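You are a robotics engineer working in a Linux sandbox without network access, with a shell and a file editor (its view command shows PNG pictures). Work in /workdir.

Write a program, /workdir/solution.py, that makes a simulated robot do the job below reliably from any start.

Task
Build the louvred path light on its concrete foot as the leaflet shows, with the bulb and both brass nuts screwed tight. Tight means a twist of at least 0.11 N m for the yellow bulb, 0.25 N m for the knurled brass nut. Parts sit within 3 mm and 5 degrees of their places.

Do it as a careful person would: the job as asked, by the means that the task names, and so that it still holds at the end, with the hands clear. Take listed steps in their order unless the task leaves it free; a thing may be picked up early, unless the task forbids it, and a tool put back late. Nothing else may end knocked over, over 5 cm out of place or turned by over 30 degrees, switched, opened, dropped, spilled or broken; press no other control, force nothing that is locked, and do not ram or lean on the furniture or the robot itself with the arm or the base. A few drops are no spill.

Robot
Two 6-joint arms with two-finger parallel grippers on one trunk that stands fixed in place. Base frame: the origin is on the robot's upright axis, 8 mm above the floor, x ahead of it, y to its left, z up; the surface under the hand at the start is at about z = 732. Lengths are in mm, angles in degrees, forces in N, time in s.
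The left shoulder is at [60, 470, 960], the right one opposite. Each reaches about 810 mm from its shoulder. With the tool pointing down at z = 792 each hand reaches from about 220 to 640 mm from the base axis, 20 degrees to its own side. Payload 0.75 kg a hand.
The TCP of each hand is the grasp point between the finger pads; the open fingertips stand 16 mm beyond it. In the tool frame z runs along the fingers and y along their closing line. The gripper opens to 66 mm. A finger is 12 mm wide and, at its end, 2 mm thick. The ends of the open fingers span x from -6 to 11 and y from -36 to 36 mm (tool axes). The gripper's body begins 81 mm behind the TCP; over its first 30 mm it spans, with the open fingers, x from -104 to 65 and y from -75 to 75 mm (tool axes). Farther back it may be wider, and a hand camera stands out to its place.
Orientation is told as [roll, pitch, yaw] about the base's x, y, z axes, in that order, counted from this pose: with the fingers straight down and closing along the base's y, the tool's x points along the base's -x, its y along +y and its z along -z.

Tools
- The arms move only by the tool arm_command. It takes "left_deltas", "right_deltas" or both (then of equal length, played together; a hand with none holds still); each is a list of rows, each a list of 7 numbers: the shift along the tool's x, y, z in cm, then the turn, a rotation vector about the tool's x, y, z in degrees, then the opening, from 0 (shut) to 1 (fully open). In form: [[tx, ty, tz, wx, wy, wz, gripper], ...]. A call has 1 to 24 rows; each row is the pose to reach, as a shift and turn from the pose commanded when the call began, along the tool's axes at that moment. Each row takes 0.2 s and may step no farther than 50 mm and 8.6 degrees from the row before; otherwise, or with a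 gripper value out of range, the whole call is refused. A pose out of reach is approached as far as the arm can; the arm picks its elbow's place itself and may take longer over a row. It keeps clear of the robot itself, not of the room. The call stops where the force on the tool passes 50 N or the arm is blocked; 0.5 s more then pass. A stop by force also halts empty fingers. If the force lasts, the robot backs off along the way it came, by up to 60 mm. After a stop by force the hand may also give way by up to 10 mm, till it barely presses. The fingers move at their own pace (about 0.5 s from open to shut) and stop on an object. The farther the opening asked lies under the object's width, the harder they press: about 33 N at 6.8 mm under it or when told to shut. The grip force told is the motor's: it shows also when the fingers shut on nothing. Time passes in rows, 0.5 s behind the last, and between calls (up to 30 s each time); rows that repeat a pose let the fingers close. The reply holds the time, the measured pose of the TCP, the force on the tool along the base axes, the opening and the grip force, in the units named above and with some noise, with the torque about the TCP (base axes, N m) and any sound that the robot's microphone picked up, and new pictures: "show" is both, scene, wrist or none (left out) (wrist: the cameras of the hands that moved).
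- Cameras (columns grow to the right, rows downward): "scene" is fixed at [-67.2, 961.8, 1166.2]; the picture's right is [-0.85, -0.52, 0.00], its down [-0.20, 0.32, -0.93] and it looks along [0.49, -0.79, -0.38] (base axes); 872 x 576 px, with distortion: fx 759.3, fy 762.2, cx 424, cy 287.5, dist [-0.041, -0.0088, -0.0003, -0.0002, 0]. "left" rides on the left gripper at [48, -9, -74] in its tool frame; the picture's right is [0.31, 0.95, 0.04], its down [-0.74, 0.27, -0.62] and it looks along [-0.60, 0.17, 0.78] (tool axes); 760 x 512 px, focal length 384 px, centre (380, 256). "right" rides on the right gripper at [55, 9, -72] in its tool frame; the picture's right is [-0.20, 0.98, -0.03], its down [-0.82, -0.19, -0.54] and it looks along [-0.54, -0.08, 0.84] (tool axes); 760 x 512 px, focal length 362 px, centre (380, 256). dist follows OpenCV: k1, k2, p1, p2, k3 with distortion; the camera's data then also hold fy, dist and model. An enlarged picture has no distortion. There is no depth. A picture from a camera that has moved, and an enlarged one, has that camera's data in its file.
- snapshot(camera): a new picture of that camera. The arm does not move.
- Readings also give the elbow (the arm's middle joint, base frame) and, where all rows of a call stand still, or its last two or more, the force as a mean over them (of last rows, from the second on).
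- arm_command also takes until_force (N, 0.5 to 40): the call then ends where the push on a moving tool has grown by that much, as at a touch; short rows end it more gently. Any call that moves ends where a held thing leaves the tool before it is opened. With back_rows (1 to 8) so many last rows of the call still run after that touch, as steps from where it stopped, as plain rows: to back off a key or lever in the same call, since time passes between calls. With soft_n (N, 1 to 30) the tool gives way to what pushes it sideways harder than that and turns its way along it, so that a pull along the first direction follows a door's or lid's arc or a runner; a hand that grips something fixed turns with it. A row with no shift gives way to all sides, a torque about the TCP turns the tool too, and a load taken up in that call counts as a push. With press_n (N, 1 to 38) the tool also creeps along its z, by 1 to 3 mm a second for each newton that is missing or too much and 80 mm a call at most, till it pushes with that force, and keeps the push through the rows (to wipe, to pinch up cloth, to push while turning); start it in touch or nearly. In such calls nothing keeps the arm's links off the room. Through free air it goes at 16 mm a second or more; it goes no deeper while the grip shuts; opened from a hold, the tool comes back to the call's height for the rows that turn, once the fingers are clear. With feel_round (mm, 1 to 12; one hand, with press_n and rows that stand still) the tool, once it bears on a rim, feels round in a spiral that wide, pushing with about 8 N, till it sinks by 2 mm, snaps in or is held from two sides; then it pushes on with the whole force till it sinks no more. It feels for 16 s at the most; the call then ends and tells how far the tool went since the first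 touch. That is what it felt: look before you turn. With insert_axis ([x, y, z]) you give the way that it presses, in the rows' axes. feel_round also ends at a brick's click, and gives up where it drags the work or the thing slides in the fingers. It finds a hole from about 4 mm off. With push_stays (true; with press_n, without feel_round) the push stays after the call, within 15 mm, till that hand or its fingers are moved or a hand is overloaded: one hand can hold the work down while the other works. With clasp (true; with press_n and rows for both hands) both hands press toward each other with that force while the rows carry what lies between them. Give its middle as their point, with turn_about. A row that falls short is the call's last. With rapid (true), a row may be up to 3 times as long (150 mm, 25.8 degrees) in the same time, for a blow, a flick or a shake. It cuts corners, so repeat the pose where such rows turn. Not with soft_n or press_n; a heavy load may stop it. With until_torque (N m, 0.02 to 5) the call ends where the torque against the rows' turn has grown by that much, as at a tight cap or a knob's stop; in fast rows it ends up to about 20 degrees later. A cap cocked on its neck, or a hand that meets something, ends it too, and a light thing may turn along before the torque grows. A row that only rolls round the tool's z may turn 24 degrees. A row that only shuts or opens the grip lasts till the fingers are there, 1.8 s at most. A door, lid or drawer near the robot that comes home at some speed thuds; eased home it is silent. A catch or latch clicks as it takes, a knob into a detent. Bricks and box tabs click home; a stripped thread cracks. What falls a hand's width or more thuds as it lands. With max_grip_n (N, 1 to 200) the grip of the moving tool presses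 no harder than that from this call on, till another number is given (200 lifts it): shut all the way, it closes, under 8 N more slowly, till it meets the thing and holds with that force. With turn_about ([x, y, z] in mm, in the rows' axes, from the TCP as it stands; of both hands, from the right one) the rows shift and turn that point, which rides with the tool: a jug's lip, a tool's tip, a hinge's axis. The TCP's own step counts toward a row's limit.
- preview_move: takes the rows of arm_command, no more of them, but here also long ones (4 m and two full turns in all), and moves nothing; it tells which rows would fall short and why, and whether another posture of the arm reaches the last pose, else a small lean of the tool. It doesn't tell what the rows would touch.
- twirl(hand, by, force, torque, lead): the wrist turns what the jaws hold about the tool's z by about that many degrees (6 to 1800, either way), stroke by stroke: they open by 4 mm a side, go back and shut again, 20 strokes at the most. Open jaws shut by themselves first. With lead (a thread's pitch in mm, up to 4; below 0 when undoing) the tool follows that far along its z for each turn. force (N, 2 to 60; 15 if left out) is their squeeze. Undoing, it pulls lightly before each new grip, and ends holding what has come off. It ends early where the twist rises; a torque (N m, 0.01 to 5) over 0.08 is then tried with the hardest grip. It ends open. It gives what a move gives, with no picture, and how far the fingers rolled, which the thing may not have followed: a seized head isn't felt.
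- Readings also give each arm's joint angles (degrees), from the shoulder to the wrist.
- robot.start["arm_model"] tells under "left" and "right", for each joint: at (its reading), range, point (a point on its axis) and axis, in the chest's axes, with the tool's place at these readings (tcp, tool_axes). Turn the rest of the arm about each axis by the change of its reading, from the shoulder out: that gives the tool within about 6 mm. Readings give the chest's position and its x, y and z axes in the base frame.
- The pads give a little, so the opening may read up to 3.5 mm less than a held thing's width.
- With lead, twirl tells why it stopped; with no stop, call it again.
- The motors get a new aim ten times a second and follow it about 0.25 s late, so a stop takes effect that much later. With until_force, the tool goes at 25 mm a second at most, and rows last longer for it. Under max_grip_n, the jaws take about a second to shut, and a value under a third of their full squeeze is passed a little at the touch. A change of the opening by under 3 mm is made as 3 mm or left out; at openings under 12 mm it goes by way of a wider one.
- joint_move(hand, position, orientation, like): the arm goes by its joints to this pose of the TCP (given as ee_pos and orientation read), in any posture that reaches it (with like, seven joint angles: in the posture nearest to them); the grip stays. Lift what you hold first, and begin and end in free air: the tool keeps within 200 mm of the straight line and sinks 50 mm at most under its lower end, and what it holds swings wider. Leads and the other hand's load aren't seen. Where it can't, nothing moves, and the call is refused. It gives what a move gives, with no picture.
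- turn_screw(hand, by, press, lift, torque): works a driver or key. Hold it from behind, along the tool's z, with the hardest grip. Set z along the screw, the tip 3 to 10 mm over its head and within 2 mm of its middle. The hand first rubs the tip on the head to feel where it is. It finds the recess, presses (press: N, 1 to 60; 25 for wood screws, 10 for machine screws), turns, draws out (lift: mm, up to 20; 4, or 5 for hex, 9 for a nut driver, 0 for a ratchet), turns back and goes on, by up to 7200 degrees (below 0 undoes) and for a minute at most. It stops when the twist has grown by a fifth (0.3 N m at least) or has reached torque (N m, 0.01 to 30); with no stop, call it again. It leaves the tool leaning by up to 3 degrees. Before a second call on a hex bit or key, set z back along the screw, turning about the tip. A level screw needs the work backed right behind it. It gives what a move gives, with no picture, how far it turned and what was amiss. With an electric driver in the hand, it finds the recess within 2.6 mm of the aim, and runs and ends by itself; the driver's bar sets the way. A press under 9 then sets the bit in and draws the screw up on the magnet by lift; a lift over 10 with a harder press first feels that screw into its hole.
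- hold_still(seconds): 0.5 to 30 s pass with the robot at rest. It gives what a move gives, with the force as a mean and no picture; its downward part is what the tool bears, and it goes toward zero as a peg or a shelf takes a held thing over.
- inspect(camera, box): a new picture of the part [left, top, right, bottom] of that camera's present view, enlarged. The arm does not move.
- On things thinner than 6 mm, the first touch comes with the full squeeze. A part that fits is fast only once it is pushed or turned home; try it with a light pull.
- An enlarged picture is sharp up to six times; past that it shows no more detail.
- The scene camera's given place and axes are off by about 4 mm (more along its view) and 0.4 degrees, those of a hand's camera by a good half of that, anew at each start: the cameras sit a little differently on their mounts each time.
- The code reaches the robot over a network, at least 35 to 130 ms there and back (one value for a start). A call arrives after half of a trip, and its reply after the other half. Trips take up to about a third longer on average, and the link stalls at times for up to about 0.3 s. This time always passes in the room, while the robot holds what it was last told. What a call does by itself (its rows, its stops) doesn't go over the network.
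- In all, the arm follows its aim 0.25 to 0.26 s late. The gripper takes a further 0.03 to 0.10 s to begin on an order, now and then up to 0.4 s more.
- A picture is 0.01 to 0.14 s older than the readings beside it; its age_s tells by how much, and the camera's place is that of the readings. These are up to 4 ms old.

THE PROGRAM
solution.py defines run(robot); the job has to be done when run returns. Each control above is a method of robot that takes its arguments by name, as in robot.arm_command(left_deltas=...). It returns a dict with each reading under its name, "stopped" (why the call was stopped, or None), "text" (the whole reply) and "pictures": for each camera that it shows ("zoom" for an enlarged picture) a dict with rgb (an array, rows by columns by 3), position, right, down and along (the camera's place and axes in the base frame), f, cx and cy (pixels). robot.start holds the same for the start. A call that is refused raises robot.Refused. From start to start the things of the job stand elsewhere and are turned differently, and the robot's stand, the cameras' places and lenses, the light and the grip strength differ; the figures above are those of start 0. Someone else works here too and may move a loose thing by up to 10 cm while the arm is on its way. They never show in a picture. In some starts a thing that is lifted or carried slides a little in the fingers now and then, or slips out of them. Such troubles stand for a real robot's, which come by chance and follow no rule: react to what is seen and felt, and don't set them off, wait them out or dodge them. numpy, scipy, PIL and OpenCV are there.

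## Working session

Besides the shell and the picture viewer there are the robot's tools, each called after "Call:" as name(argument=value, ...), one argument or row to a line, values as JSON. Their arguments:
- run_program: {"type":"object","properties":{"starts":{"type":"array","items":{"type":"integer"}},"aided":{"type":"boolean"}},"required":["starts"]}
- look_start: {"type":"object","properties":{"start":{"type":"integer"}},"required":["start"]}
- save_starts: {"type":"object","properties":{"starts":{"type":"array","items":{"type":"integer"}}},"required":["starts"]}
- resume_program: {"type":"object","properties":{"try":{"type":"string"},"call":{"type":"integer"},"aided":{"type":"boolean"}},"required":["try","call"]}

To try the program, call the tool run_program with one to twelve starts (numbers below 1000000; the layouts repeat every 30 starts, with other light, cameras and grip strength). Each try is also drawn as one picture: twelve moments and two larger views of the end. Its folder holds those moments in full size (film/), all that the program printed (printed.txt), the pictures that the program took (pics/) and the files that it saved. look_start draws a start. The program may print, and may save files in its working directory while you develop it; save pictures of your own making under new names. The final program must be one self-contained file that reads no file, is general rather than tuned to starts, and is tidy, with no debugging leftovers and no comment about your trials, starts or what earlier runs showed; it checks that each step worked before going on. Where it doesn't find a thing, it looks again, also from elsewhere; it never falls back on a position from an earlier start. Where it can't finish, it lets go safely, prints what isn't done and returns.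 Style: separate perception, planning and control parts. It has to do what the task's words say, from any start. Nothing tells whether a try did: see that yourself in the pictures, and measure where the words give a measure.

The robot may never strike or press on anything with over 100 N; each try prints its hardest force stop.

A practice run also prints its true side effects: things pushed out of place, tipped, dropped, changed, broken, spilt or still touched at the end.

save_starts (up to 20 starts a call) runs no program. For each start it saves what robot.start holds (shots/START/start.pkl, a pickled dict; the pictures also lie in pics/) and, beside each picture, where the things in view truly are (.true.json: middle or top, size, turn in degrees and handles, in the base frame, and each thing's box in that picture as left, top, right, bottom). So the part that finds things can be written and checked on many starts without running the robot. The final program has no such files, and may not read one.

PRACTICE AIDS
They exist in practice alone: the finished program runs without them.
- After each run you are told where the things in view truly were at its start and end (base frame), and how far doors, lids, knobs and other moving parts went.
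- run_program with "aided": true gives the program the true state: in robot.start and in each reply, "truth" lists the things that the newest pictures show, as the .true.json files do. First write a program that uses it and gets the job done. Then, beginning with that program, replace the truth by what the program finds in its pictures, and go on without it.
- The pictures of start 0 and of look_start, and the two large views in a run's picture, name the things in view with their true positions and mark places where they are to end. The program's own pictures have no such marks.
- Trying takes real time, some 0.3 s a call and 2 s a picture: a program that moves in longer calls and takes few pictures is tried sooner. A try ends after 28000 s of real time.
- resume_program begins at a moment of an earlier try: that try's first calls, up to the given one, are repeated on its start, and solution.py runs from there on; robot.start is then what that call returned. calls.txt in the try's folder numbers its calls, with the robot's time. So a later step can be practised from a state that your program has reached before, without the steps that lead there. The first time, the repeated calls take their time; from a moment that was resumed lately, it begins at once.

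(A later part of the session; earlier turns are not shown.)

```bash
cd /workdir && cat src/f_grasps.py
```

```text
# =====================================================================================
# Planning: grasps, transfers and screwing strokes
# =====================================================================================

WORKER = "left"   # the hand that mounts; the other one hands things on by way of the board
APPROACH = 45.0   # the fingers come in straight over this distance
LIFT = 30.0       # and a part leaves and meets the bench straight over this one
HOVER = 22.0      # a part is lined up this far above its guide
TOPPLING = 64.0   # let go on its rim at this tilt, a louvre or the hood falls right side up
NECK_IN_SIGHT = 53.0
STROKE_STEP = 5.0
WORK_REACH = 430.0   # the distance from the shoulder at which a hand is most nimble
STEEP_REACH = 560.0  # and up to which it comes at things from above


@dataclass(frozen=True)
class Grip:
    """Where the fingers meet a part, and how far the tool may swing from its axis about their closing line."""
    height: float
    width: float
    depth: float
    swings: tuple
    offset: float = 0.0
    lean: float = 0.0
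    spreads: bool = False
    cost: float = 0.0

    def pose(self, scale, swing, ahead=2.5):
        return (shift([0, scale * self.offset, scale * self.height]) @ turn("x", self.lean) @ turn("y", swing)
                @ FINGERS_DOWN @ shift([-ahead, 0, -self.depth]))

    def opening(self, scale, margin):
        """The opening that leaves each finger that far off the part."""
        return min(scale * self.width + (-2 if self.spreads else 2) * margin, FULL_OPENING)


GRIPS = {
    FOOT: [Grip(52.0, 26.5, 12.0, (0, 60))],
    TUBE: [Grip(19.0, 15.0, 14.0, (0, 130)), Grip(14.1, 28.2, 14.0, (0, 0), lean=90.0, cost=1.0)],
    NUT: [Grip(8.5, 21.4, 13.0, (0, 110)), Grip(7.5, 15.0, 14.0, (0, 0), lean=90.0, cost=1.0)],
    BULB: [Grip(GLOBE_HEIGHT, 2 * GLOBE_RADIUS, 9.0, (0, 140))],
    JAR: [Grip(60.0, 53.2, 10.0, (0, 100)), Grip(28.0, 53.2, 10.0, (110, 180), cost=0.3)],
    HOOD: [Grip(34.5, 17.0, 13.0, (0, 60))],
    # A louvre's skirt is too slanted to pinch: hook under its rim where that stands free, or spread in its hole.
    RING: [Grip(8.4, 39.0, 12.0, (0, 40), offset=-46.5, lean=20.0),
           Grip(8.4, 39.0, 12.0, (0, 40), offset=46.5, lean=-20.0),
           Grip(13.0, 46.2, 12.0, (0, 20), spreads=True, cost=0.8),
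           Grip(13.0, 44.0, 11.0, (30, 50), spreads=True, cost=4.0)],
}
SKIRT_GRIPS = {RING: Grip(5.0, 2.3, 13.0, (120, 180), offset=60.4, lean=30.0),
               HOOD: Grip(5.0, 2.3, 13.0, (120, 180), offset=62.4, lean=37.0)}


def symmetries(part):
    """The motions that leave a part as it was, or as good for turning it over."""
    if part.shape.has_twins and not part.overturned:
        return turn("z", [0, 180])
    spins = turn("z", np.arange(0, 360, 15))
    if part.shape not in (TUBE, NUT):
        return spins
    return np.vstack([spins, shift(UP * part.scale * part.shape.height) @ turn("x", 180) @ spins])


def grasps_of(part, step=10):
    """Pairs of a grip and the tool's pose in the part's frame."""
    grips, spins = GRIPS[part.shape], np.arange(0, 180, 10) if part.shape.has_twins else [0]
    if part.overturned:
        grips, spins = [SKIRT_GRIPS[part.shape]], [0]
    return [(grip, turn("z", spin) @ grip.pose(part.scale, swing)) for grip in grips for spin in spins
            for swing in range(-170, 181, step) if grip.swings[0] <= abs(swing) <= grip.swings[1]]


def posture_cost(model, tools, most_tilt=66):
    tilt = angle_between(tools[..., :3, 2], -UP)
    costs, fair = np.full(tilt.shape, np.inf), tilt < most_tilt
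    joints = model.solve(tools[fair])
    costs[fair] = strain(joints) + np.nan_to_num(joints[:, 5] / 300) ** 2 + (tilt[fair] / 65) ** 3
    return costs


def gap_cost(gap, least=LEAST_GAP):
    return np.inf if gap < least else 0.12 * max(4.5 - gap, 0) ** 2


@dataclass
class Hold:
    """A hand at a part: where part and tool are, the free pose before it, and the opening on the way."""
    hand: str
    grip: Grip
    pose: np.ndarray
    tool: np.ndarray
    before: np.ndarray
    opening: float
    cost: float


class Holds:
    """The ways for one arm to hold a part, by pose and grasp. Each is checked for room when first wanted.

    The ways lead from each pose to the free pose before it; without them the tool comes along its fingers.
    """

    def __init__(self, space, part, grasps, poses, ways=None, least_gap=LEAST_GAP):
        self.space, self.part, self.grasps, self.poses, self.ways = space, part, grasps, np.array(poses), ways
        self.least_gap = least_gap
        self.local = symmetries(part) @ np.array([pose for _, pose in grasps])[:, None]
        own = [grip.cost + gap_cost(1 + gripper_distance(apply(inverse(pose), part.scale * part.shape.skin),
                                                         grip.opening(part.scale, 5))) for grip, pose in grasps]
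        self.options = np.array([posture_cost(space.model, pose @ self.local, 90 if part.overturned else 66)
                                 for pose in self.poses])
        self.burden(np.reshape(own, (-1, 1)) / 2)
        self.checked = {}

    def burden(self, costs):
        """Adds costs by pose, grasp and symmetry."""
        self.options += costs
        self.costs = self.options.min(2)
        return self

    def confirm(self, place, grasp):
        """The cheapest hold, if it was checked before; else checks it, which may raise its cost, and gives None."""
        key = place, grasp, self.options[place, grasp].argmin()
        if key in self.checked:
            return self.checked[key]
        grip, tool = self.grasps[grasp][0], self.poses[place] @ self.local[key[1:]]
        way = -APPROACH * tool[:3, 2] if self.ways is None else self.ways[place]
        tools = shift(np.linspace(0, way, int(norm(way) / 14) + 2)) @ tool
        gap, opening = -np.inf, None
        for margin in (5.5, 3.2):
            trial = replace(self.space, opening=grip.opening(self.part.scale, margin))
            room = min(trial.way_gap(tools), margin)
            gap, opening = (room, trial.opening) if room > gap else (gap, opening)
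            if not self.least_gap - 3.2 < room < 3.2:
                break
        self.options[key] += gap_cost(gap, self.least_gap)
        self.costs[place, grasp] = self.options[place, grasp].min()
        self.checked[key] = Hold(self.space.model.hand, grip, self.poses[place], tool, tools[-1], opening,
                                 self.options[key])
        return None


def cheapest(costs):
    return np.unravel_index(costs.argmin(), costs.shape)


def settled(part):
    """The part's pose, spun (where that changes nothing) so that one closing line of its grasps is level."""
    if part.shape.has_twins or abs(part.axis[2]) > 0.95:
        return part.pose
    return pose_along(part.axis, part.pose[:3, 3], UP)


def resting_poses(scene, part):
    """Poses in which the part can be set down on free patches of the board, with a cost for tight ones."""
    bench, radius, length = scene.bench, part.scale * part.shape.radius, part.scale * part.shape.height
    spots = apply(bench.board, lattice(np.arange(-120, 121, 12), np.arange(-300, 301, 12), [0]))
    lane = np.linspace(scene.foot.pose[:3, 3], scene.station[:3, 3], 10)[:, None] + 20 * UP
    points = np.vstack([scene.points(part), *(lane + 35 * circle(12)), *(lane + 72 * circle(40))])
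    room = cKDTree(points[points[:, 2] > bench.top + 2, :2]).query(spots[:, :2])[0] - radius
    room = np.minimum(room, 1.5 * (bench.inset(spots) - min(radius, 22))) + 25 * part.overturned
    chosen = []
    for i in np.argsort(-room):
        if room[i] > 7 and all(norm(spots[i] - spots[j]) > 45 for j in chosen):
            chosen.append(i)
    if part.overturned:
        leaning = shift([-radius, 0, 0]) @ turn("y", -TOPPLING) @ shift([radius, 0, 0])
        return ([shift(spots[i]) @ pose for i in chosen for pose in turn("z", np.arange(0, 360, 20)) @ leaning],
                np.repeat(60 / room[chosen], 18))
    standing = [] if part.shape is BULB else turn("z", np.arange(0, 180, 20) if part.shape.has_twins else [0])
    lying = [] if part.shape.has_twins else (turn("z", np.arange(0, 180 if part.shape in (TUBE, NUT) else 360, 45))
                                             @ shift([length / 2, 0, radius]) @ turn("y", -90))
    options = [(shift(spots[i]) @ pose, cost + 8 / (room[i] - reach)) for i in chosen
               for poses, cost, reach in ((standing, 0, 0), (lying, 1, max(length / 2 - radius, 0)))
               for pose in poses if room[i] - reach > 7]
    return [pose for pose, _ in options], np.array([cost for _, cost in options])


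def seat_holds(space, scene, part, seat, grasps):
    """The holds in which a part can be let go at its seat; one that slides down its guide may be let go higher."""
    foot, heights = scene.foot, [seat.height]
    if seat.shape is TUBE:
        heights = np.arange(seat.height, ROD_TOP - 14, 12.0)
    elif seat.shape is RING:
        heights = seat.entry - np.array([8.0, 6.5, 5.0])
    elif seat.shape in THREADS:
        heights = [seat.height + THREADS[seat.shape].length - 1]
    start = HOVER + (SOCKET_TOP + BULB.height - 20 if seat.shape is JAR else seat.entry)
    holds = Holds(space, part, grasps, [seat.pose(foot, height) for height in heights],
                  [foot.scale * (start - height) * foot.axis for height in heights])
    if seat.shape is BULB:  # the camera has to see its neck past the globe
        eyes = np.array([pose @ space.model.mount() for _, pose in grasps])[:, :3, 3]
        holds.burden(np.where(angle_between(eyes - UP * GLOBE_HEIGHT, UP) < NECK_IN_SIGHT, np.inf, 0)[:, None])
    return holds.burden(np.subtract(heights, heights[0])[:, None, None] / 30)


class Itinerary:
    """Plans a part's way to its seat: straight there, or by way of a resting place where it is grasped anew.

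    As a last resort the fingers may graze something, and a resting place may have no proven way on.
    """

    DETOUR = 1.2
    UNPROVEN = 12.0

    def __init__(self, scene, models, part, seat, last_resort=False):
        self.scene, self.part, self.seat = scene, part, None if part.overturned else seat
        self.spaces = {hand: Space(model, scene.bench, scene.points(part)) for hand, model in models.items()}
        self.last_resort, self.grasps = last_resort, grasps_of(part, 5 if last_resort else 10)

    def at_seat(self, grasps):
        return seat_holds(self.spaces[WORKER], self.scene, self.part, self.seat, grasps)

    @cached_property
    def mounts(self):
        return self.at_seat(self.grasps)

    @cached_property
    def rests(self):
        return resting_poses(self.scene, self.part)

    @cached_property
    def regrasps(self):
        return Holds(self.spaces[WORKER], self.part, self.grasps, self.rests[0])

    @staticmethod
    def straight(picks, mounts):
        """The cheapest pick (if any is wanted) and mount with one grasp, as (cost, pick, mount)."""
        for _ in range(3000):
            costs = mounts.costs + (picks.costs if picks else 0)
            place, grasp = cheapest(costs)
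            if not np.isfinite(costs[place, grasp]):
                break
            pick = picks.confirm(0, grasp) if picks else True
            if pick and (mount := mounts.confirm(place, grasp)):
                return costs[place, grasp], pick, mount
        return np.inf, None, None

    def by_rest(self, hand, picks, grasps):
        """The cheapest pick (if any is wanted) and rest, counting the way on from there, as (cost, pick, rest)."""
        poses, tightness = self.rests
        if not poses:
            return np.inf, None, None
        ways = None if self.part.overturned else [UP * LIFT] * len(poses)
        puts = Holds(self.spaces[hand], self.part, grasps, poses, ways).burden(tightness[:, None, None])
        rough = self.UNPROVEN + np.abs(norm(puts.poses[:, :2, 3] - SHOULDER[WORKER][:2]) - 450) / 60
        for _ in range(4000):
            onward = self.regrasps.costs + (self.mounts.costs.min(0) if self.seat else 0)
            costs = puts.costs + (picks.costs if picks else 0) + np.minimum(onward.min(1), rough)[:, None]
            place, grasp = cheapest(costs)
            if not np.isfinite(costs[place, grasp]):
                break
            pick, again = picks.confirm(0, grasp) if picks else True, onward[place].argmin()
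            if not (pick and (put := puts.confirm(place, grasp))):
                continue
            if onward[place, again] > rough[place] or self.regrasps.confirm(place, again) and (
                    not self.seat or self.mounts.confirm(self.mounts.costs[:, again].argmin(), again)):
                return costs[place, grasp] + self.DETOUR, pick, put
        return np.inf, None, None

    def first_leg(self, shunned):
        """The pick to begin with (None if the part cannot be grasped), and whether it leads straight to the seat."""
        least_gap = GRAZING if self.last_resort else LEAST_GAP
        picks = {hand: Holds(space, self.part, self.grasps, [settled(self.part)], least_gap=least_gap)
                 for hand, space in self.spaces.items()}
        for failed in shunned:
            holds = picks[failed.hand]
            tools = (holds.poses[0] @ holds.local)[..., :3, :3]
            holds.burden(1.5 * np.exp(4 * ((tools * failed.tool[:3, :3]).sum((-1, -2)) - 3)))
        legs = [(*self.straight(picks[WORKER], self.mounts), True)] if self.seat else []
        if not legs or legs[0][0] > 3.0:
            legs += [(*self.by_rest(hand, holds, self.grasps), False) for hand, holds in picks.items()
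                     if np.isfinite(holds.costs).any()]
        cost, pick, _, direct = min(legs, key=lambda leg: leg[0], default=(np.inf, None, None, False))
        return pick if direct or cost < self.UNPROVEN or self.last_resort else None, direct


def plan_pick(scene, models, parts, seat, shunned):
    """The handiest of these parts, its pick, and whether that leads straight to the seat; or None.

    If all are hemmed in, it is one of their neighbours that is to be cleared away.
    """
    def spacing(other):
        return min(other.distance(part.skin).min() - part.size for part in parts)

    def first_of(candidates, surroundings, goal):
        for part in candidates:
            pick, direct = Itinerary(surroundings, models, part, goal, last_resort).first_leg(shunned)
            if pick:
                return part, pick, direct
        return None

    parts = sorted(parts, key=lambda part: norm(part.centre - scene.foot.centre))
    neighbours = sorted((other for other in scene.loose() if other not in parts and spacing(other) < 30), key=spacing)
    cleared = replace(scene, parts=[part for part in scene.parts if part not in neighbours])
    for last_resort in (False, True):
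        leg = first_of(parts, scene, seat)
        if not leg and neighbours and first_of(parts, cleared, seat):
            leg = first_of(neighbours, scene, None)
        if leg:
            return leg
    return None


def distance_from_way(points, start, ends):
    """The least level distance of some points from the straight way to each end."""
    offsets, ways = points[:, :2] - start[:2], ends[:, :2] - start[:2]
    shares = np.clip(ways @ offsets.T / (norm(ways)[:, None] ** 2 + 1e-6), 0, 1)
    return norm(offsets - shares[..., None] * ways[:, None]).min(1)


def can_grasp(bench, models, part, obstacle):
    """Whether a hand gets at the part past some points."""
    for model in models.values():
        holds = Holds(Space(model, bench, np.vstack([bench.points, obstacle])), part, grasps_of(part), [settled(part)])
        while np.isfinite(holds.costs.min()):
            if holds.confirm(*cheapest(holds.costs)):
                return True
    return False


def plan_station(scene, models):
    """Where on the board the hand can work on the foot from straight above, and the parts that lie in the way."""
    bench, foot = scene.bench, scene.foot
    start, radius = foot.pose[:3, 3], foot.scale * FOOT.radius
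    spots = apply(bench.board, lattice(np.arange(-90, 91, 10), np.arange(-100, 261, 10), [0]))
    if foot.axis[2] > 0.999 and bench.inset(start) > 35:
        spots = np.vstack([start, spots])
    length = norm(spots - start)
    reach = norm((spots - SHOULDER[WORKER])[:, :2]) - WORK_REACH
    costs = (reach / 55) ** 2 + np.maximum(reach - 75, 0) / 4 + length / 200 + (length > 0)
    loose, blocks = scene.loose(), {}
    for part in loose + bench.fixtures:
        now = distance_from_way(part.skin, start, start[None])[0]
        block = blocks[part] = distance_from_way(part.skin, start, spots) < min(radius + 7, now - 0.5)
        room = cKDTree(part.skin[:, :2]).query(spots[:, :2])[0] - radius
        clearing = 14 if part.shape.has_twins else 2.5  # there is seldom a free patch for a louvre or the hood
        costs += np.where(block, clearing, np.clip(1.5 - room / 23, 0, 1.5)) if part in loose else 99 * block

    # A far part is reached aslant, so the lamp must not stand before it.
    far = [part for part in loose if norm((part.centre - SHOULDER[WORKER])[:2]) > STEEP_REACH
           and can_grasp(bench, models, part, bench.clutter)]
    lamp = np.vstack([foot.scale * RING.radius * circle(60) + UP * z for z in np.linspace(0, ROD_TOP, 12)])
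    for _ in range(12):
        best = costs.argmin()
        if all(blocks[part][best] or can_grasp(bench, models, part, spots[best] + lamp) for part in far):
            break
        costs += 8 * (norm(spots - spots[best]) < 28)
    return pose_along(UP, spots[best], foot.pose[:3, 0]), [part for part in loose if blocks[part][best]]


def sliding_hold(scene, model, goal):
    """The hold on the foot's socket with which it can be slid to the goal, or None."""
    foot, grip = scene.foot, GRIPS[FOOT][0]
    opening = grip.opening(foot.scale, 5)
    local = np.vstack(symmetries(foot) @ np.array([pose for _, pose in grasps_of(foot, 5)])[:, None])
    costs = posture_cost(model, foot.pose @ local) + posture_cost(model, goal @ local)
    space, holds = Space(model, scene.bench, scene.points(foot), opening), []
    for i in np.flatnonzero(np.isfinite(costs)):
        approach = local[i] @ shift(np.linspace(0, -APPROACH * UP, 4))
        approach = np.vstack([approach, raised(approach[-1], 30)[None], raised(approach[-1], 60)[None]])
        gap = min(gripper_distance(apply(inverse(tool), foot.scale * FOOT.skin), opening) for tool in approach)
        cost = costs[i] + gap_cost(gap)
        if cost < min((hold.cost for hold in holds), default=np.inf):
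            way = [blend(foot.pose, goal, t) @ local[i] for t in np.linspace(0, 1, 12)]
            if space.way_gap([*way, *foot.pose @ approach[:4], *goal @ approach[:4]]) > 4:
                holds.append(Hold(model.hand, grip, foot.pose, way[0], foot.pose @ approach[3], opening, cost))
    return holds[-1] if holds else None


def plan_slide(scene, models):
    """A hold and a goal for sliding the foot to its station or, failing that, with a turn or a part of the way."""
    start, station = scene.foot.pose[:3, 3], scene.station
    for share, spin, model in itertools.product((1, 0.7, 0.45), (0, -15, 15, -30, 30, -45, 45), models):
        goal = shift((1 - share) * (start - station[:3, 3]) * [1, 1, 0]) @ station @ turn("z", spin)
        if scene.bench.inset(goal[:3, 3]) > 20 and (hold := sliding_hold(scene, model, goal)):
            return hold, goal
    return None, None


def plan_stroke(space, part):
    """The tool's poses (in the part's frame) for a long clockwise stroke about the part's axis."""
    local = turn("z", np.arange(360, -360, -STROKE_STEP)) @ GRIPS[part.shape][0].pose(part.scale, 0, 0)
    joints = space.model.solve(part.pose @ local)
    fair = np.tile([abs(posture[5]) < 145 and space.arm_gap(posture) > 1.8 for posture in np.split(joints, 2)[0]], 2)
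    runs, count = ndimage.label(fair)
    strokes = [np.flatnonzero(runs == n + 1) for n in range(count)]
    return local[max(strokes, key=lambda run: len(run) - np.abs(joints[run, 5]).max() / 90, default=[])[1:-1]]
```

```bash
cd /workdir && cat src/h_handling.py
```

```text
PARKED = np.array([0.0, -10.0, 100.0, 0.0, 80.0, 0.0])
RESTING = (6, 6, 0.7, 1.5, 1.5, 8)     # how far a resting part may be from where it is thought (shifts, turns)
ON_SEAT = (0.8, 0.8, 4, 3, 3, 1)
ON_THREAD = (4, 4, 1, 0.5, 0.5, 1)
UPRIGHT = (3, 3, 1.5, 0.5, 0.5, 1)
IN_FINGERS = (3, 0.5, 3, 1.5, 5, 3)   # the same for a held part, in the tool's axes


class Lost(Trouble):
    """A part is not where it was thought to be."""


class Handling:
    """Takes parts up and sets them down, looking before each touch."""

    def __init__(self, arms, scene):
        self.arms, self.scene = arms, scene

    def space(self, arm, opening=0.0):
        return Space(arm.model, self.scene.bench, self.scene.points(arm.held), max(arm.width, opening), arm.load)

    def move(self, arm, joints, opening=None):
        """Travels above the top of all loose parts, as any of them may have been moved."""
        if not all(each.sure for each in self.arms.values()):
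            for each in self.arms.values():  # a stop of one arm halts both
                each.jump(each.readings)
        tops = [part.skin[:, 2].max() for part in self.scene.loose() if part is not arm.held]
        level = max(*tops, self.scene.bench.top + (25 if arm.held else 90), 0) + 20
        space = self.space(arm, opening or 0)
        corners = space.route(arm.aimed_joints, joints, level)
        if corners is None:
            if space.exit(arm.aimed_joints, level) is None:  # what hems the hand in may be a false sighting
                arm.step(arm.tool @ shift(-LIFT * UP), gain=0)
            raise Trouble("there is no free way")
        arm.opening = opening or arm.opening
        arm.travel(corners)

    def park(self, arm):
        if np.abs(arm.aimed_joints - PARKED).max() > 3:
            self.move(arm, PARKED)

    def go(self, arm, tool, opening=None):
        self.park(next(other for other in self.arms.values() if other is not arm))
        self.move(arm, arm.model.solve(tool), opening)

    def looks(self, arm, part):
        """Yields ever more views of a part: from where the hand is, then also from one side, then from two."""
        if self.can_see(arm, part, arm.joints, arm.width):
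            yield [arm.picture(part.centre, part.size + 12)]
        yield from itertools.islice(itertools.accumulate([view] for view in self.views_of(arm, part)), 2)

    def look_at(self, arm, part):
        """Brings a resting part's pose up to date; returns the motion from the old pose to the new."""
        for views in itertools.islice(self.looks(arm, part), 2):
            seen, backing = track(part, views, self.scene.screens(part), RESTING)
            say('  look', part.shape.name, seen.centre - part.centre, angle_between(seen.axis, part.axis), backing, snap(views[0], [seen]))  #D
            if backing > CONVINCING[part.shape]:
                motion, part.pose = seen.pose @ inverse(part.pose), seen.pose
                return motion
        raise Lost(f"the {part.shape.name} is not where it was")

    def look_at_load(self, arm, margin=12.0):
        """Brings the held part's pose in the fingers up to date; returns the view."""
        self.check_grip(arm)
        view = arm.picture(apply(arm.tool, arm.load.centre), arm.load.size + margin)
        arm.held.pose = view.tool @ arm.load.pose
        seen, backing = track(arm.held, [view], self.scene.screens(arm.held), IN_FINGERS, view.tool[:3, :3])
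        now = seen.at(inverse(view.tool) @ seen.pose)
        say('  load', seen.shape.name, now.centre - arm.load.centre, rotation_vector(now.pose @ inverse(arm.load.pose)), backing, snap(view, [seen, self.scene.foot]))  #D
        if backing > CONVINCING[seen.shape]:
            arm.load = now
        return view

    @staticmethod
    def close_in(arm, goal, way):
        """Goes to the goal from the direction of the way, in ever shorter steps; returns the miss."""
        for distance, attempts in ((26, 1), (16, 3), (9, 2), (4, 1), (0, 3)):
            for _ in range(attempts):
                miss = arm.step(shift(unit(way) * distance) @ goal)
                if norm(miss) < 1.8:
                    break
        say('  closed in', miss @ goal[:3, :3])  #D
        return miss

    def grasp(self, part, hold):
        """Closes the fingers on a part."""
        arm = self.arms[hold.hand]
        self.go(arm, hold.before, hold.opening)
        tool = self.look_at(arm, part) @ hold.tool
        if norm((tool - hold.tool)[:3, 3]) > 5 or norm(rotation_vector(tool @ inverse(hold.tool))) > 8:
            raise Trouble(f"the {part.shape.name} has moved")
        if norm(self.close_in(arm, tool, -tool[:3, 2])) > 4:
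            self.let_go(arm, hold.opening, hold.before)
            raise Trouble(f"the fingers did not get round the {part.shape.name}")
        arm.set_opening(FULL_OPENING if hold.grip.spreads else 0)
        say('  grasped', state(arm))  #D
        if abs(arm.width - part.scale * hold.grip.width) > 4:
            self.let_go(arm, hold.opening, hold.before)
            raise Lost(f"the fingers missed the {part.shape.name}")
        return arm, tool

    def pick(self, part, hold):
        arm, tool = self.grasp(part, hold)
        arm.held, arm.load, arm.grip = part, part.at(inverse(tool) @ part.pose), hold.grip
        arm.step(raised(tool, 8), gain=0)
        miss = arm.step(raised(tool, LIFT), gain=0)
        say('  lifted', miss)  #D
        if miss[2] > 12:
            arm.step(tool, gain=0)
            self.let_go(arm, hold.opening, hold.before)
            raise Lost(f"the {part.shape.name} is held fast")
        self.look_at_load(arm)

    @staticmethod
    def check_grip(arm):
        """Opens a hand whose load has slipped out."""
        if abs(arm.width - arm.load.scale * arm.grip.width) > max(6, 0.2 * arm.grip.width):
            name, arm.held, arm.load = arm.load.shape.name, None, None
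            raise Lost(f"the {name} slipped out")

    @staticmethod
    def let_go(arm, opening, retreat):
        arm.set_opening(opening, max_grip_n=FULL_GRIP)
        arm.held = arm.load = None
        start = arm.tool
        for distance in (4, 12):
            arm.step(blend(start, retreat, distance / norm((retreat - start)[:3, 3])), gain=0.3)
        arm.step(retreat)

    def put(self, arm, hold):
        """Sets the held part down on the bench."""
        part = arm.held
        self.go(arm, hold.before)
        arm.load = part.at(inverse(hold.tool) @ hold.pose)
        self.look_at_load(arm)
        tool = hold.pose @ inverse(arm.load.pose)
        self.close_in(arm, tool, UP)
        arm.step(raised(tool, -3), gain=0)
        part.pose = hold.pose
        self.let_go(arm, hold.opening, raised(tool, LIFT))
        self.look_at(arm, part)

    def topple(self, arm, hold):
        """Stands the held part aslant on its rim and draws the fingers out from under it."""
        self.go(arm, hold.before)
        self.close_in(arm, raised(hold.tool, 3), -hold.tool[:3, 2])
        self.scene.parts.remove(arm.held)
        self.let_go(arm, hold.opening + 10, hold.before)

    def slide_foot(self):
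        """Draws the foot over the board by its socket, bearing some of its weight."""
        hold, goal = plan_slide(self.scene, [arm.model for arm in self.arms.values()])
        if hold is None:
            raise Lost("the foot cannot be grasped")
        foot = self.scene.foot
        say('slide', hold.hand, goal[:3, 3], rotation_vector(goal @ inverse(foot.pose)))  #D
        arm, tool = self.grasp(foot, hold)
        grasp, start = inverse(foot.pose) @ tool, foot.pose
        length = norm((goal - start)[:3, 3])
        upright = pose_along(UP, np.r_[start[:2, 3], goal[2, 3]], start[:3, 0])
        for share in np.linspace(0, 1, int(max(length / 10, angle_between(start[:3, 0], goal[:3, 0]) / 4)) + 2):
            lean = inverse(upright) @ blend(start, upright, min(share * max(length / 25, 1), 1))
            arm.bias[2] = 10
            arm.step(blend(upright, goal, share) @ lean @ grasp)
        arm.bias = np.zeros(6)
        arm.step(arm.tool, gain=0)
        foot.pose = shift(np.r_[(arm.tool - goal @ grasp)[:2, 3], 0]) @ goal
        self.let_go(arm, hold.opening, arm.tool @ shift(-APPROACH * UP))
        self.look_at(arm, foot)

    def sight_rod(self, arm, seat, hover):
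        """The foot as placed by the end of one rod, seen past the load from two sides."""
        foot, space = self.scene.foot, self.space(arm)
        end = Part(ROD_END, seat.pose(foot, ROD_TOP - ROD_END.height), foot.scale)
        around, posts = end.point(ROD_END.height - 2) + 6 * sphere(30), []
        for tool in shift(np.vstack([17 * circle(12), 28 * circle(12)]) - 8 * UP) @ hover:
            if space.way_gap([tool]) > 5:
                view, load = arm.foresee(arm.model.solve(tool), arm.width), arm.load.at(tool @ arm.load.pose)
                if view.shows(view.project(around)).all() and not load.hides(around, view.eye).any():
                    posts.append(tool)
        if len(posts) < 2:
            return foot
        views = []
        for tool in min(itertools.combinations(posts, 2), key=lambda pair: abs(norm((pair[0] - pair[1])[:3, 3]) - 36)):
            arm.step(tool, gain=0)
            views.append(arm.picture(end.centre, 22))
            views[-1].leave_out(apply(views[-1].tool, arm.load.skin))
        arm.step(raised(hover, -4), gain=0)
        seen, backing = track(end, views, self.scene.screens(foot, [arm.held]), UPRIGHT)
        say('  rod', len(posts), seen.point(14) - end.point(14), backing, *[snap(v, [seen]) for v in views])  #D
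        if backing < CONVINCING[ROD_END]:
            return None
        offset, sight = seen.point(ROD_END.height) - end.point(ROD_END.height), end.centre - views[0].eye
        offset -= sight / sight[2] * (offset[2] - np.clip(offset[2], -1.5, 1.5))  # the rod's height is known that well
        return foot.at(shift(offset) @ foot.pose)

    def sight_foot(self, arm, view):
        """The foot, unless the view shows that it has been moved."""
        foot, others = self.scene.lamp()
        view.leave_out(apply(view.tool, arm.load.skin))
        if len(visible_contour(foot, view, others)[0]) < 40:
            return foot
        seen = best_shift([foot], [view], 10, 1.0, others)
        say('  lamp', seen.centre - foot.centre, agreement(seen, [view], others), len(visible_contour(foot, view, others)[0]))  #D
        return foot if norm(seen.centre - foot.centre) < 3.5 and agreement(seen, [view], others) > 0.2 else None

    def on_both_rods(self, arm, seat):
        """Whether the rods have entered both holes of the held part, which tips in the fingers if one has not."""
        plate = arm.held.at(self.look_at_load(arm).tool @ arm.load.pose)
        say('  holes', *[self.scene.height_of(plate, side) - seat.entry for side in (-1, 1)])  #D
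        return all(self.scene.height_of(plate, side) < seat.entry - 2.5 for side in (-1, 1))

    def mount(self, arm, seat, hold):
        """Brings the held part over its guide, lowers it and lets go; if it catches, lifts it again and gives False."""
        part = arm.held
        self.go(arm, hold.before)
        arm.load = planned = part.at(inverse(hold.tool) @ hold.pose)
        view = self.look_at_load(arm, 60)
        if norm(arm.load.skin - planned.skin).max() > 4:
            raise Trouble(f"the {part.shape.name} slid in the fingers")
        if seat.side:
            foot = self.sight_rod(arm, seat, hold.before)
        else:
            foot = self.scene.foot if part.shape.has_twins else self.sight_foot(arm, view)
        if foot is None:
            return False
        top, end = self.scene.foot.local(np.array([hold.before @ arm.load.pose, hold.pose])[:, :3, 3])[:, 2]

        def lower(height, gain=0.55):
            miss = arm.step(seat.pose(foot, height) @ inverse(arm.load.pose), gain, arm.load.pose[:3, 3])
            say('   at', round(height, 1), miss, arm.reply[arm.hand + '_contact_force'][2])  #D
            return height - miss @ foot.axis / foot.scale

        for height in [*np.arange(top - 8, seat.entry + 16, -15), seat.entry + 13, seat.entry + 8]:
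            lower(height)
        self.look_at_load(arm)
        for height in [seat.entry + 4, seat.entry + 1, *np.arange(seat.entry - 2, end + 1, -3)[:3],
                       *np.arange(seat.entry - 18, end + 4, -14), end - 1]:
            reached = lower(height, np.array([0.45, 0.45, 0.25]))
            if reached > height + 6:
                break
        say('  reached', reached, end)  #D
        if reached > end + 4 or part.shape.has_twins and not self.on_both_rods(arm, seat):
            arm.step(raised(arm.tool, 5), gain=0)
            arm.step(hold.before)
            return False
        self.scene.mounted[part] = seat
        part.pose = seat.pose(foot, reached if part.shape in THREADS else seat.height)
        self.let_go(arm, hold.opening, shift((hold.before - hold.tool)[:3, 3]) @ arm.tool)
        return True

    def check_seat(self, arm, part, seat, height):
        """Whether a mounted part is seen at that height of its seat; one that is off its guide counts as loose."""
        wanted, on_guide = part.at(seat.pose(self.scene.foot, height)), False
        for views in self.looks(arm, part):
            seen, backing = track(wanted, views, self.scene.screens(part), ON_SEAT)
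            offset, tilt = seen.centre - wanted.centre, angle_between(seen.axis, wanted.axis)
            say('  seat', part.shape.name, offset, tilt, backing, snap(views[-1], [seen]))  #D
            if backing > CONVINCING[part.shape] and norm(offset[:2]) < 4.5:
                part.pose, on_guide = seen.pose, True
                if norm(offset) < 2.8 and tilt < 4.5:
                    return True
        if not on_guide:
            del self.scene.mounted[part]
            raise Lost(f"the {part.shape.name} is not on its seat")
        return False

    def views_of(self, arm, part):
        """Yields close views of a part from one side after another."""
        self.park(next(other for other in self.arms.values() if other is not arm))
        slants, bearings = lattice([42, 20, 58], [-60, 60, 0, -120, 120, 180]).T
        directions = (turn("z", heading(SHOULDER[arm.hand] - part.centre) + bearings) @ turn("y", slants))[:, :3, 2]
        for joints in self.space(arm, FULL_OPENING).viewpoints(part.centre, 160 + part.size, directions):
            if joints is not None and self.can_see(arm, part, joints, FULL_OPENING):
                self.move(arm, joints, FULL_OPENING)
                yield arm.picture(part.centre, part.size + 12)

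    def can_see(self, arm, part, joints, opening):
        screens = [] if part.shape is FOOT else self.scene.screens(part)
        return visible_share(part, arm.foresee(joints, opening), screens) > 0.45

    def locate_lamp(self, arm):
        views = list(itertools.islice(self.views_of(arm, self.scene.foot), 2))
        if not any(find_lamp(views, self.scene, reach) for reach in (35, 70)):
            raise Lost("the foot is not where it was")


class Screwing:
    """Runs a part down its thread stroke by stroke and tightens it.

    The hand bears down towards the middle of the foot's base, so that the foot does not turn along.
    """

    WRIST_FRICTION = 0.05  # N m
    SNUG = 0.07            # N m
    BEARINGS = (30, 45, 20, 35, 60, 25, 30, 40, 15)  # N of push for each N m of twist

    def __init__(self, hands, arm, part):
        self.hands, self.scene, self.arm, self.part = hands, hands.scene, arm, part
        self.grip, self.thread = GRIPS[part.shape][0], THREADS[part.shape]
        self.opening = self.grip.opening(part.scale, 3)
        self.stroke = self.start = self.width = None  # the tool's poses; the joints and opening when a stroke began

    def run(self):
        """Where the pads or the foot slip before the twist has a good reserve, it bears down harder or less hard."""
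        best = least_bearing = 0.0
        for attempt, bearing in enumerate(self.BEARINGS):
            bearing, before = max(bearing, least_bearing), self.scene.foot.pose
            self.approach()
            try:
                best = max(best, self.turn_home(bearing, snug=attempt > 0))
            finally:
                self.ease_off()
                self.hands.let_go(self.arm, self.opening, raised(self.arm.tool, LIFT))
                self.arm.sure = False  # over many calls the commanded pose drifts from its record
            self.hands.locate_lamp(self.arm)
            if best > self.thread.tight + 0.08 - 0.01 * attempt:
                return
            if angle_between(before[:3, 0], self.scene.foot.pose[:3, 0]) > 12:
                least_bearing = min(bearing + 8, max(self.BEARINGS))
        raise Trouble(f"the {self.part.shape.name} does not come tight")

    def pose(self, step):
        return make_pose(self.scene.foot.pose[:3, :3], self.part.pose[:3, 3]) @ self.stroke[step]

    @property
    def sweep(self):
        return STROKE_STEP * (len(self.stroke) - 1)

    def approach(self):
        """Plans the stroke and brings the open fingers round the part, as at a stroke's end."""
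        arm, part, scene = self.arm, self.part, self.scene
        self.stroke = plan_stroke(Space(arm.model, scene.bench, scene.points(part), self.opening),
                                  part.at(scene.mounted[part].pose(scene.foot)))
        if self.sweep < 20:
            raise Trouble(f"there is no room to turn the {part.shape.name}")
        self.start = arm.model.solve(self.pose(0))
        self.hands.go(arm, raised(self.pose(-1), APPROACH), self.opening)
        self.hands.close_in(arm, self.pose(-1), UP)

    def turn_home(self, bearing, snug):
        """Turns stroke by stroke till the part is snug, and tightens it; returns the twist reached."""
        for _ in range(int(500 * self.thread.turns / self.sweep) + 9):
            self.regrip()
            while snug or self.run_down():
                snug, reached = False, self.tighten(bearing)
                if reached > self.SNUG:
                    return reached
            self.ease_off()
        raise Trouble(f"the {self.part.shape.name} does not run down its thread")

    def ease_off(self):
        self.arm.push(np.zeros(3))
        self.arm.set_opening(self.arm.opening)

    def regrip(self):
        """Opens, turns back, centres the fingers on the part as seen from both ends of the stroke, and shuts them."""
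        arm, part = self.arm, self.part
        arm.set_opening(self.opening, max_grip_n=FULL_GRIP)
        views = [arm.picture(part.centre, part.size + 15)]
        turned_back = np.r_[arm.aimed_joints[:5], self.start[5]]
        arm.follow(joint_path(arm.hand, arm.aimed_joints, turned_back, swing=22), rapid=True)
        views.append(arm.picture(part.centre, part.size + 15))
        seen, backing = track(part, views, self.scene.screens(part), ON_THREAD)
        say('   see', seen.centre - part.centre, backing, self.scene.foot.local(seen.pose[:3, 3])[2], *[snap(v, [seen]) for v in views if backing < .55])  #D
        if backing < CONVINCING[part.shape] + 0.08:
            raise Trouble(f"the {part.shape.name} is not between the fingers")
        self.scene.move_lamp(shift((seen.centre - part.centre) * [1, 1, 0]))
        part.pose = shift(seen.centre - part.centre) @ part.pose
        for _ in range(5):
            miss = arm.step(self.pose(0), np.array([0.55, 0.55, 0.25])) @ self.pose(0)[:3, :3]
            if (np.abs(miss) < [0.6, 1.2, 2.0]).all():
                break
        self.start = arm.aimed_joints
        arm.push(np.zeros(3))
        arm.set_opening(0, max_grip_n=self.thread.safe_grip)
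        self.width = arm.width
        say('   grip', _, miss, apply(inverse(arm.tool), part.centre), arm.width, truth(arm))  #D
        if abs(arm.width - part.scale * self.grip.width) > 4:
            raise Trouble(f"the fingers missed the {part.shape.name}")

    @property
    def stroke_left(self):
        return self.sweep - abs(self.arm.aimed_joints[5] - self.start[5])

    def can_turn(self):
        """Whether some of the stroke is left and the pads are still well on the part."""
        across, along, down = apply(inverse(self.arm.tool), self.pose(0)[:3, 3]) * [1, 1, -1]
        on_part = abs(across) < 3 and abs(along) < 5 and down < 4.5 and self.arm.width > self.width - 1.6
        return on_part and self.stroke_left > 1

    @property
    def twist(self):
        return self.arm.twisting - self.WRIST_FRICTION

    def turn(self, angle):
        """Turns on; returns the twist that the part then bears."""
        self.arm.roll(min(angle, self.stroke_left))
        if DBG.get('turns'): say('     t', self.arm.aim[5], self.arm.readings[5], self.arm.twisting, self.arm.width, (self.arm.tool - self.pose(0))[:3, 3], self.arm.reply['left_wrist_torque'], self.arm.reply['left_contact_force'], truth(self.arm) if angle < 5 or self.arm.twisting > .1 else '')  #D
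        return self.twist

    def run_down(self):
        """Turns till the twist rises, which gives True, or till a new grip is needed."""
        self.arm.push(-3 * UP)
        self.arm.set_opening(0, max_grip_n=self.thread.safe_grip)
        while self.can_turn():
            if self.turn(16) > self.SNUG:
                say('   snug', self.arm.twisting, (self.arm.tool - self.pose(0))[:3, 3], truth(self.arm))  #D
                return True
        say('   stroke', self.stroke_left, self.arm.twisting, (self.arm.tool - self.pose(0))[:3, 3], self.arm.width, self.arm.reply[self.arm.hand + '_contact_force'], truth(self.arm))  #D
        return False

    def tighten(self, bearing):
        """Turns on by small steps till well past tight, or till the twist grows no more; returns the twist reached."""
        tight, twists, means = self.thread.tight, [0.0, 0.0, self.twist], [0.0]
        if self.twist > tight + 0.25:
            return self.twist
        self.arm.set_opening(0, max_grip_n=FULL_GRIP)
        while self.can_turn() and len(means) - np.argmax(means) < 20:
            push = max(bearing * min(twists[-1] + 0.04, 0.3), 3)
            self.arm.push(push * unit(self.scene.foot.point(-80) - self.part.centre))
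            twists.append(self.turn(1.5 if twists[-1] > tight / 2 else 2.5))
            means.append(sum(twists[-3:]) / 3)
            if twists[-1] > tight + 0.18 or means[-1] > tight + 0.12:
                say('  tight', bearing, *twists[-12:], (self.arm.tool - self.pose(0))[:3, 3], truth(self.arm))  #D
                return max(twists[-1], means[-1])
        say('  tight?', bearing, max(means), len(twists), *twists[max(np.argmax(means) - 3, 0):][:10], (self.arm.tool - self.pose(0))[:3, 3], truth(self.arm))  #D
        return max(means)
```

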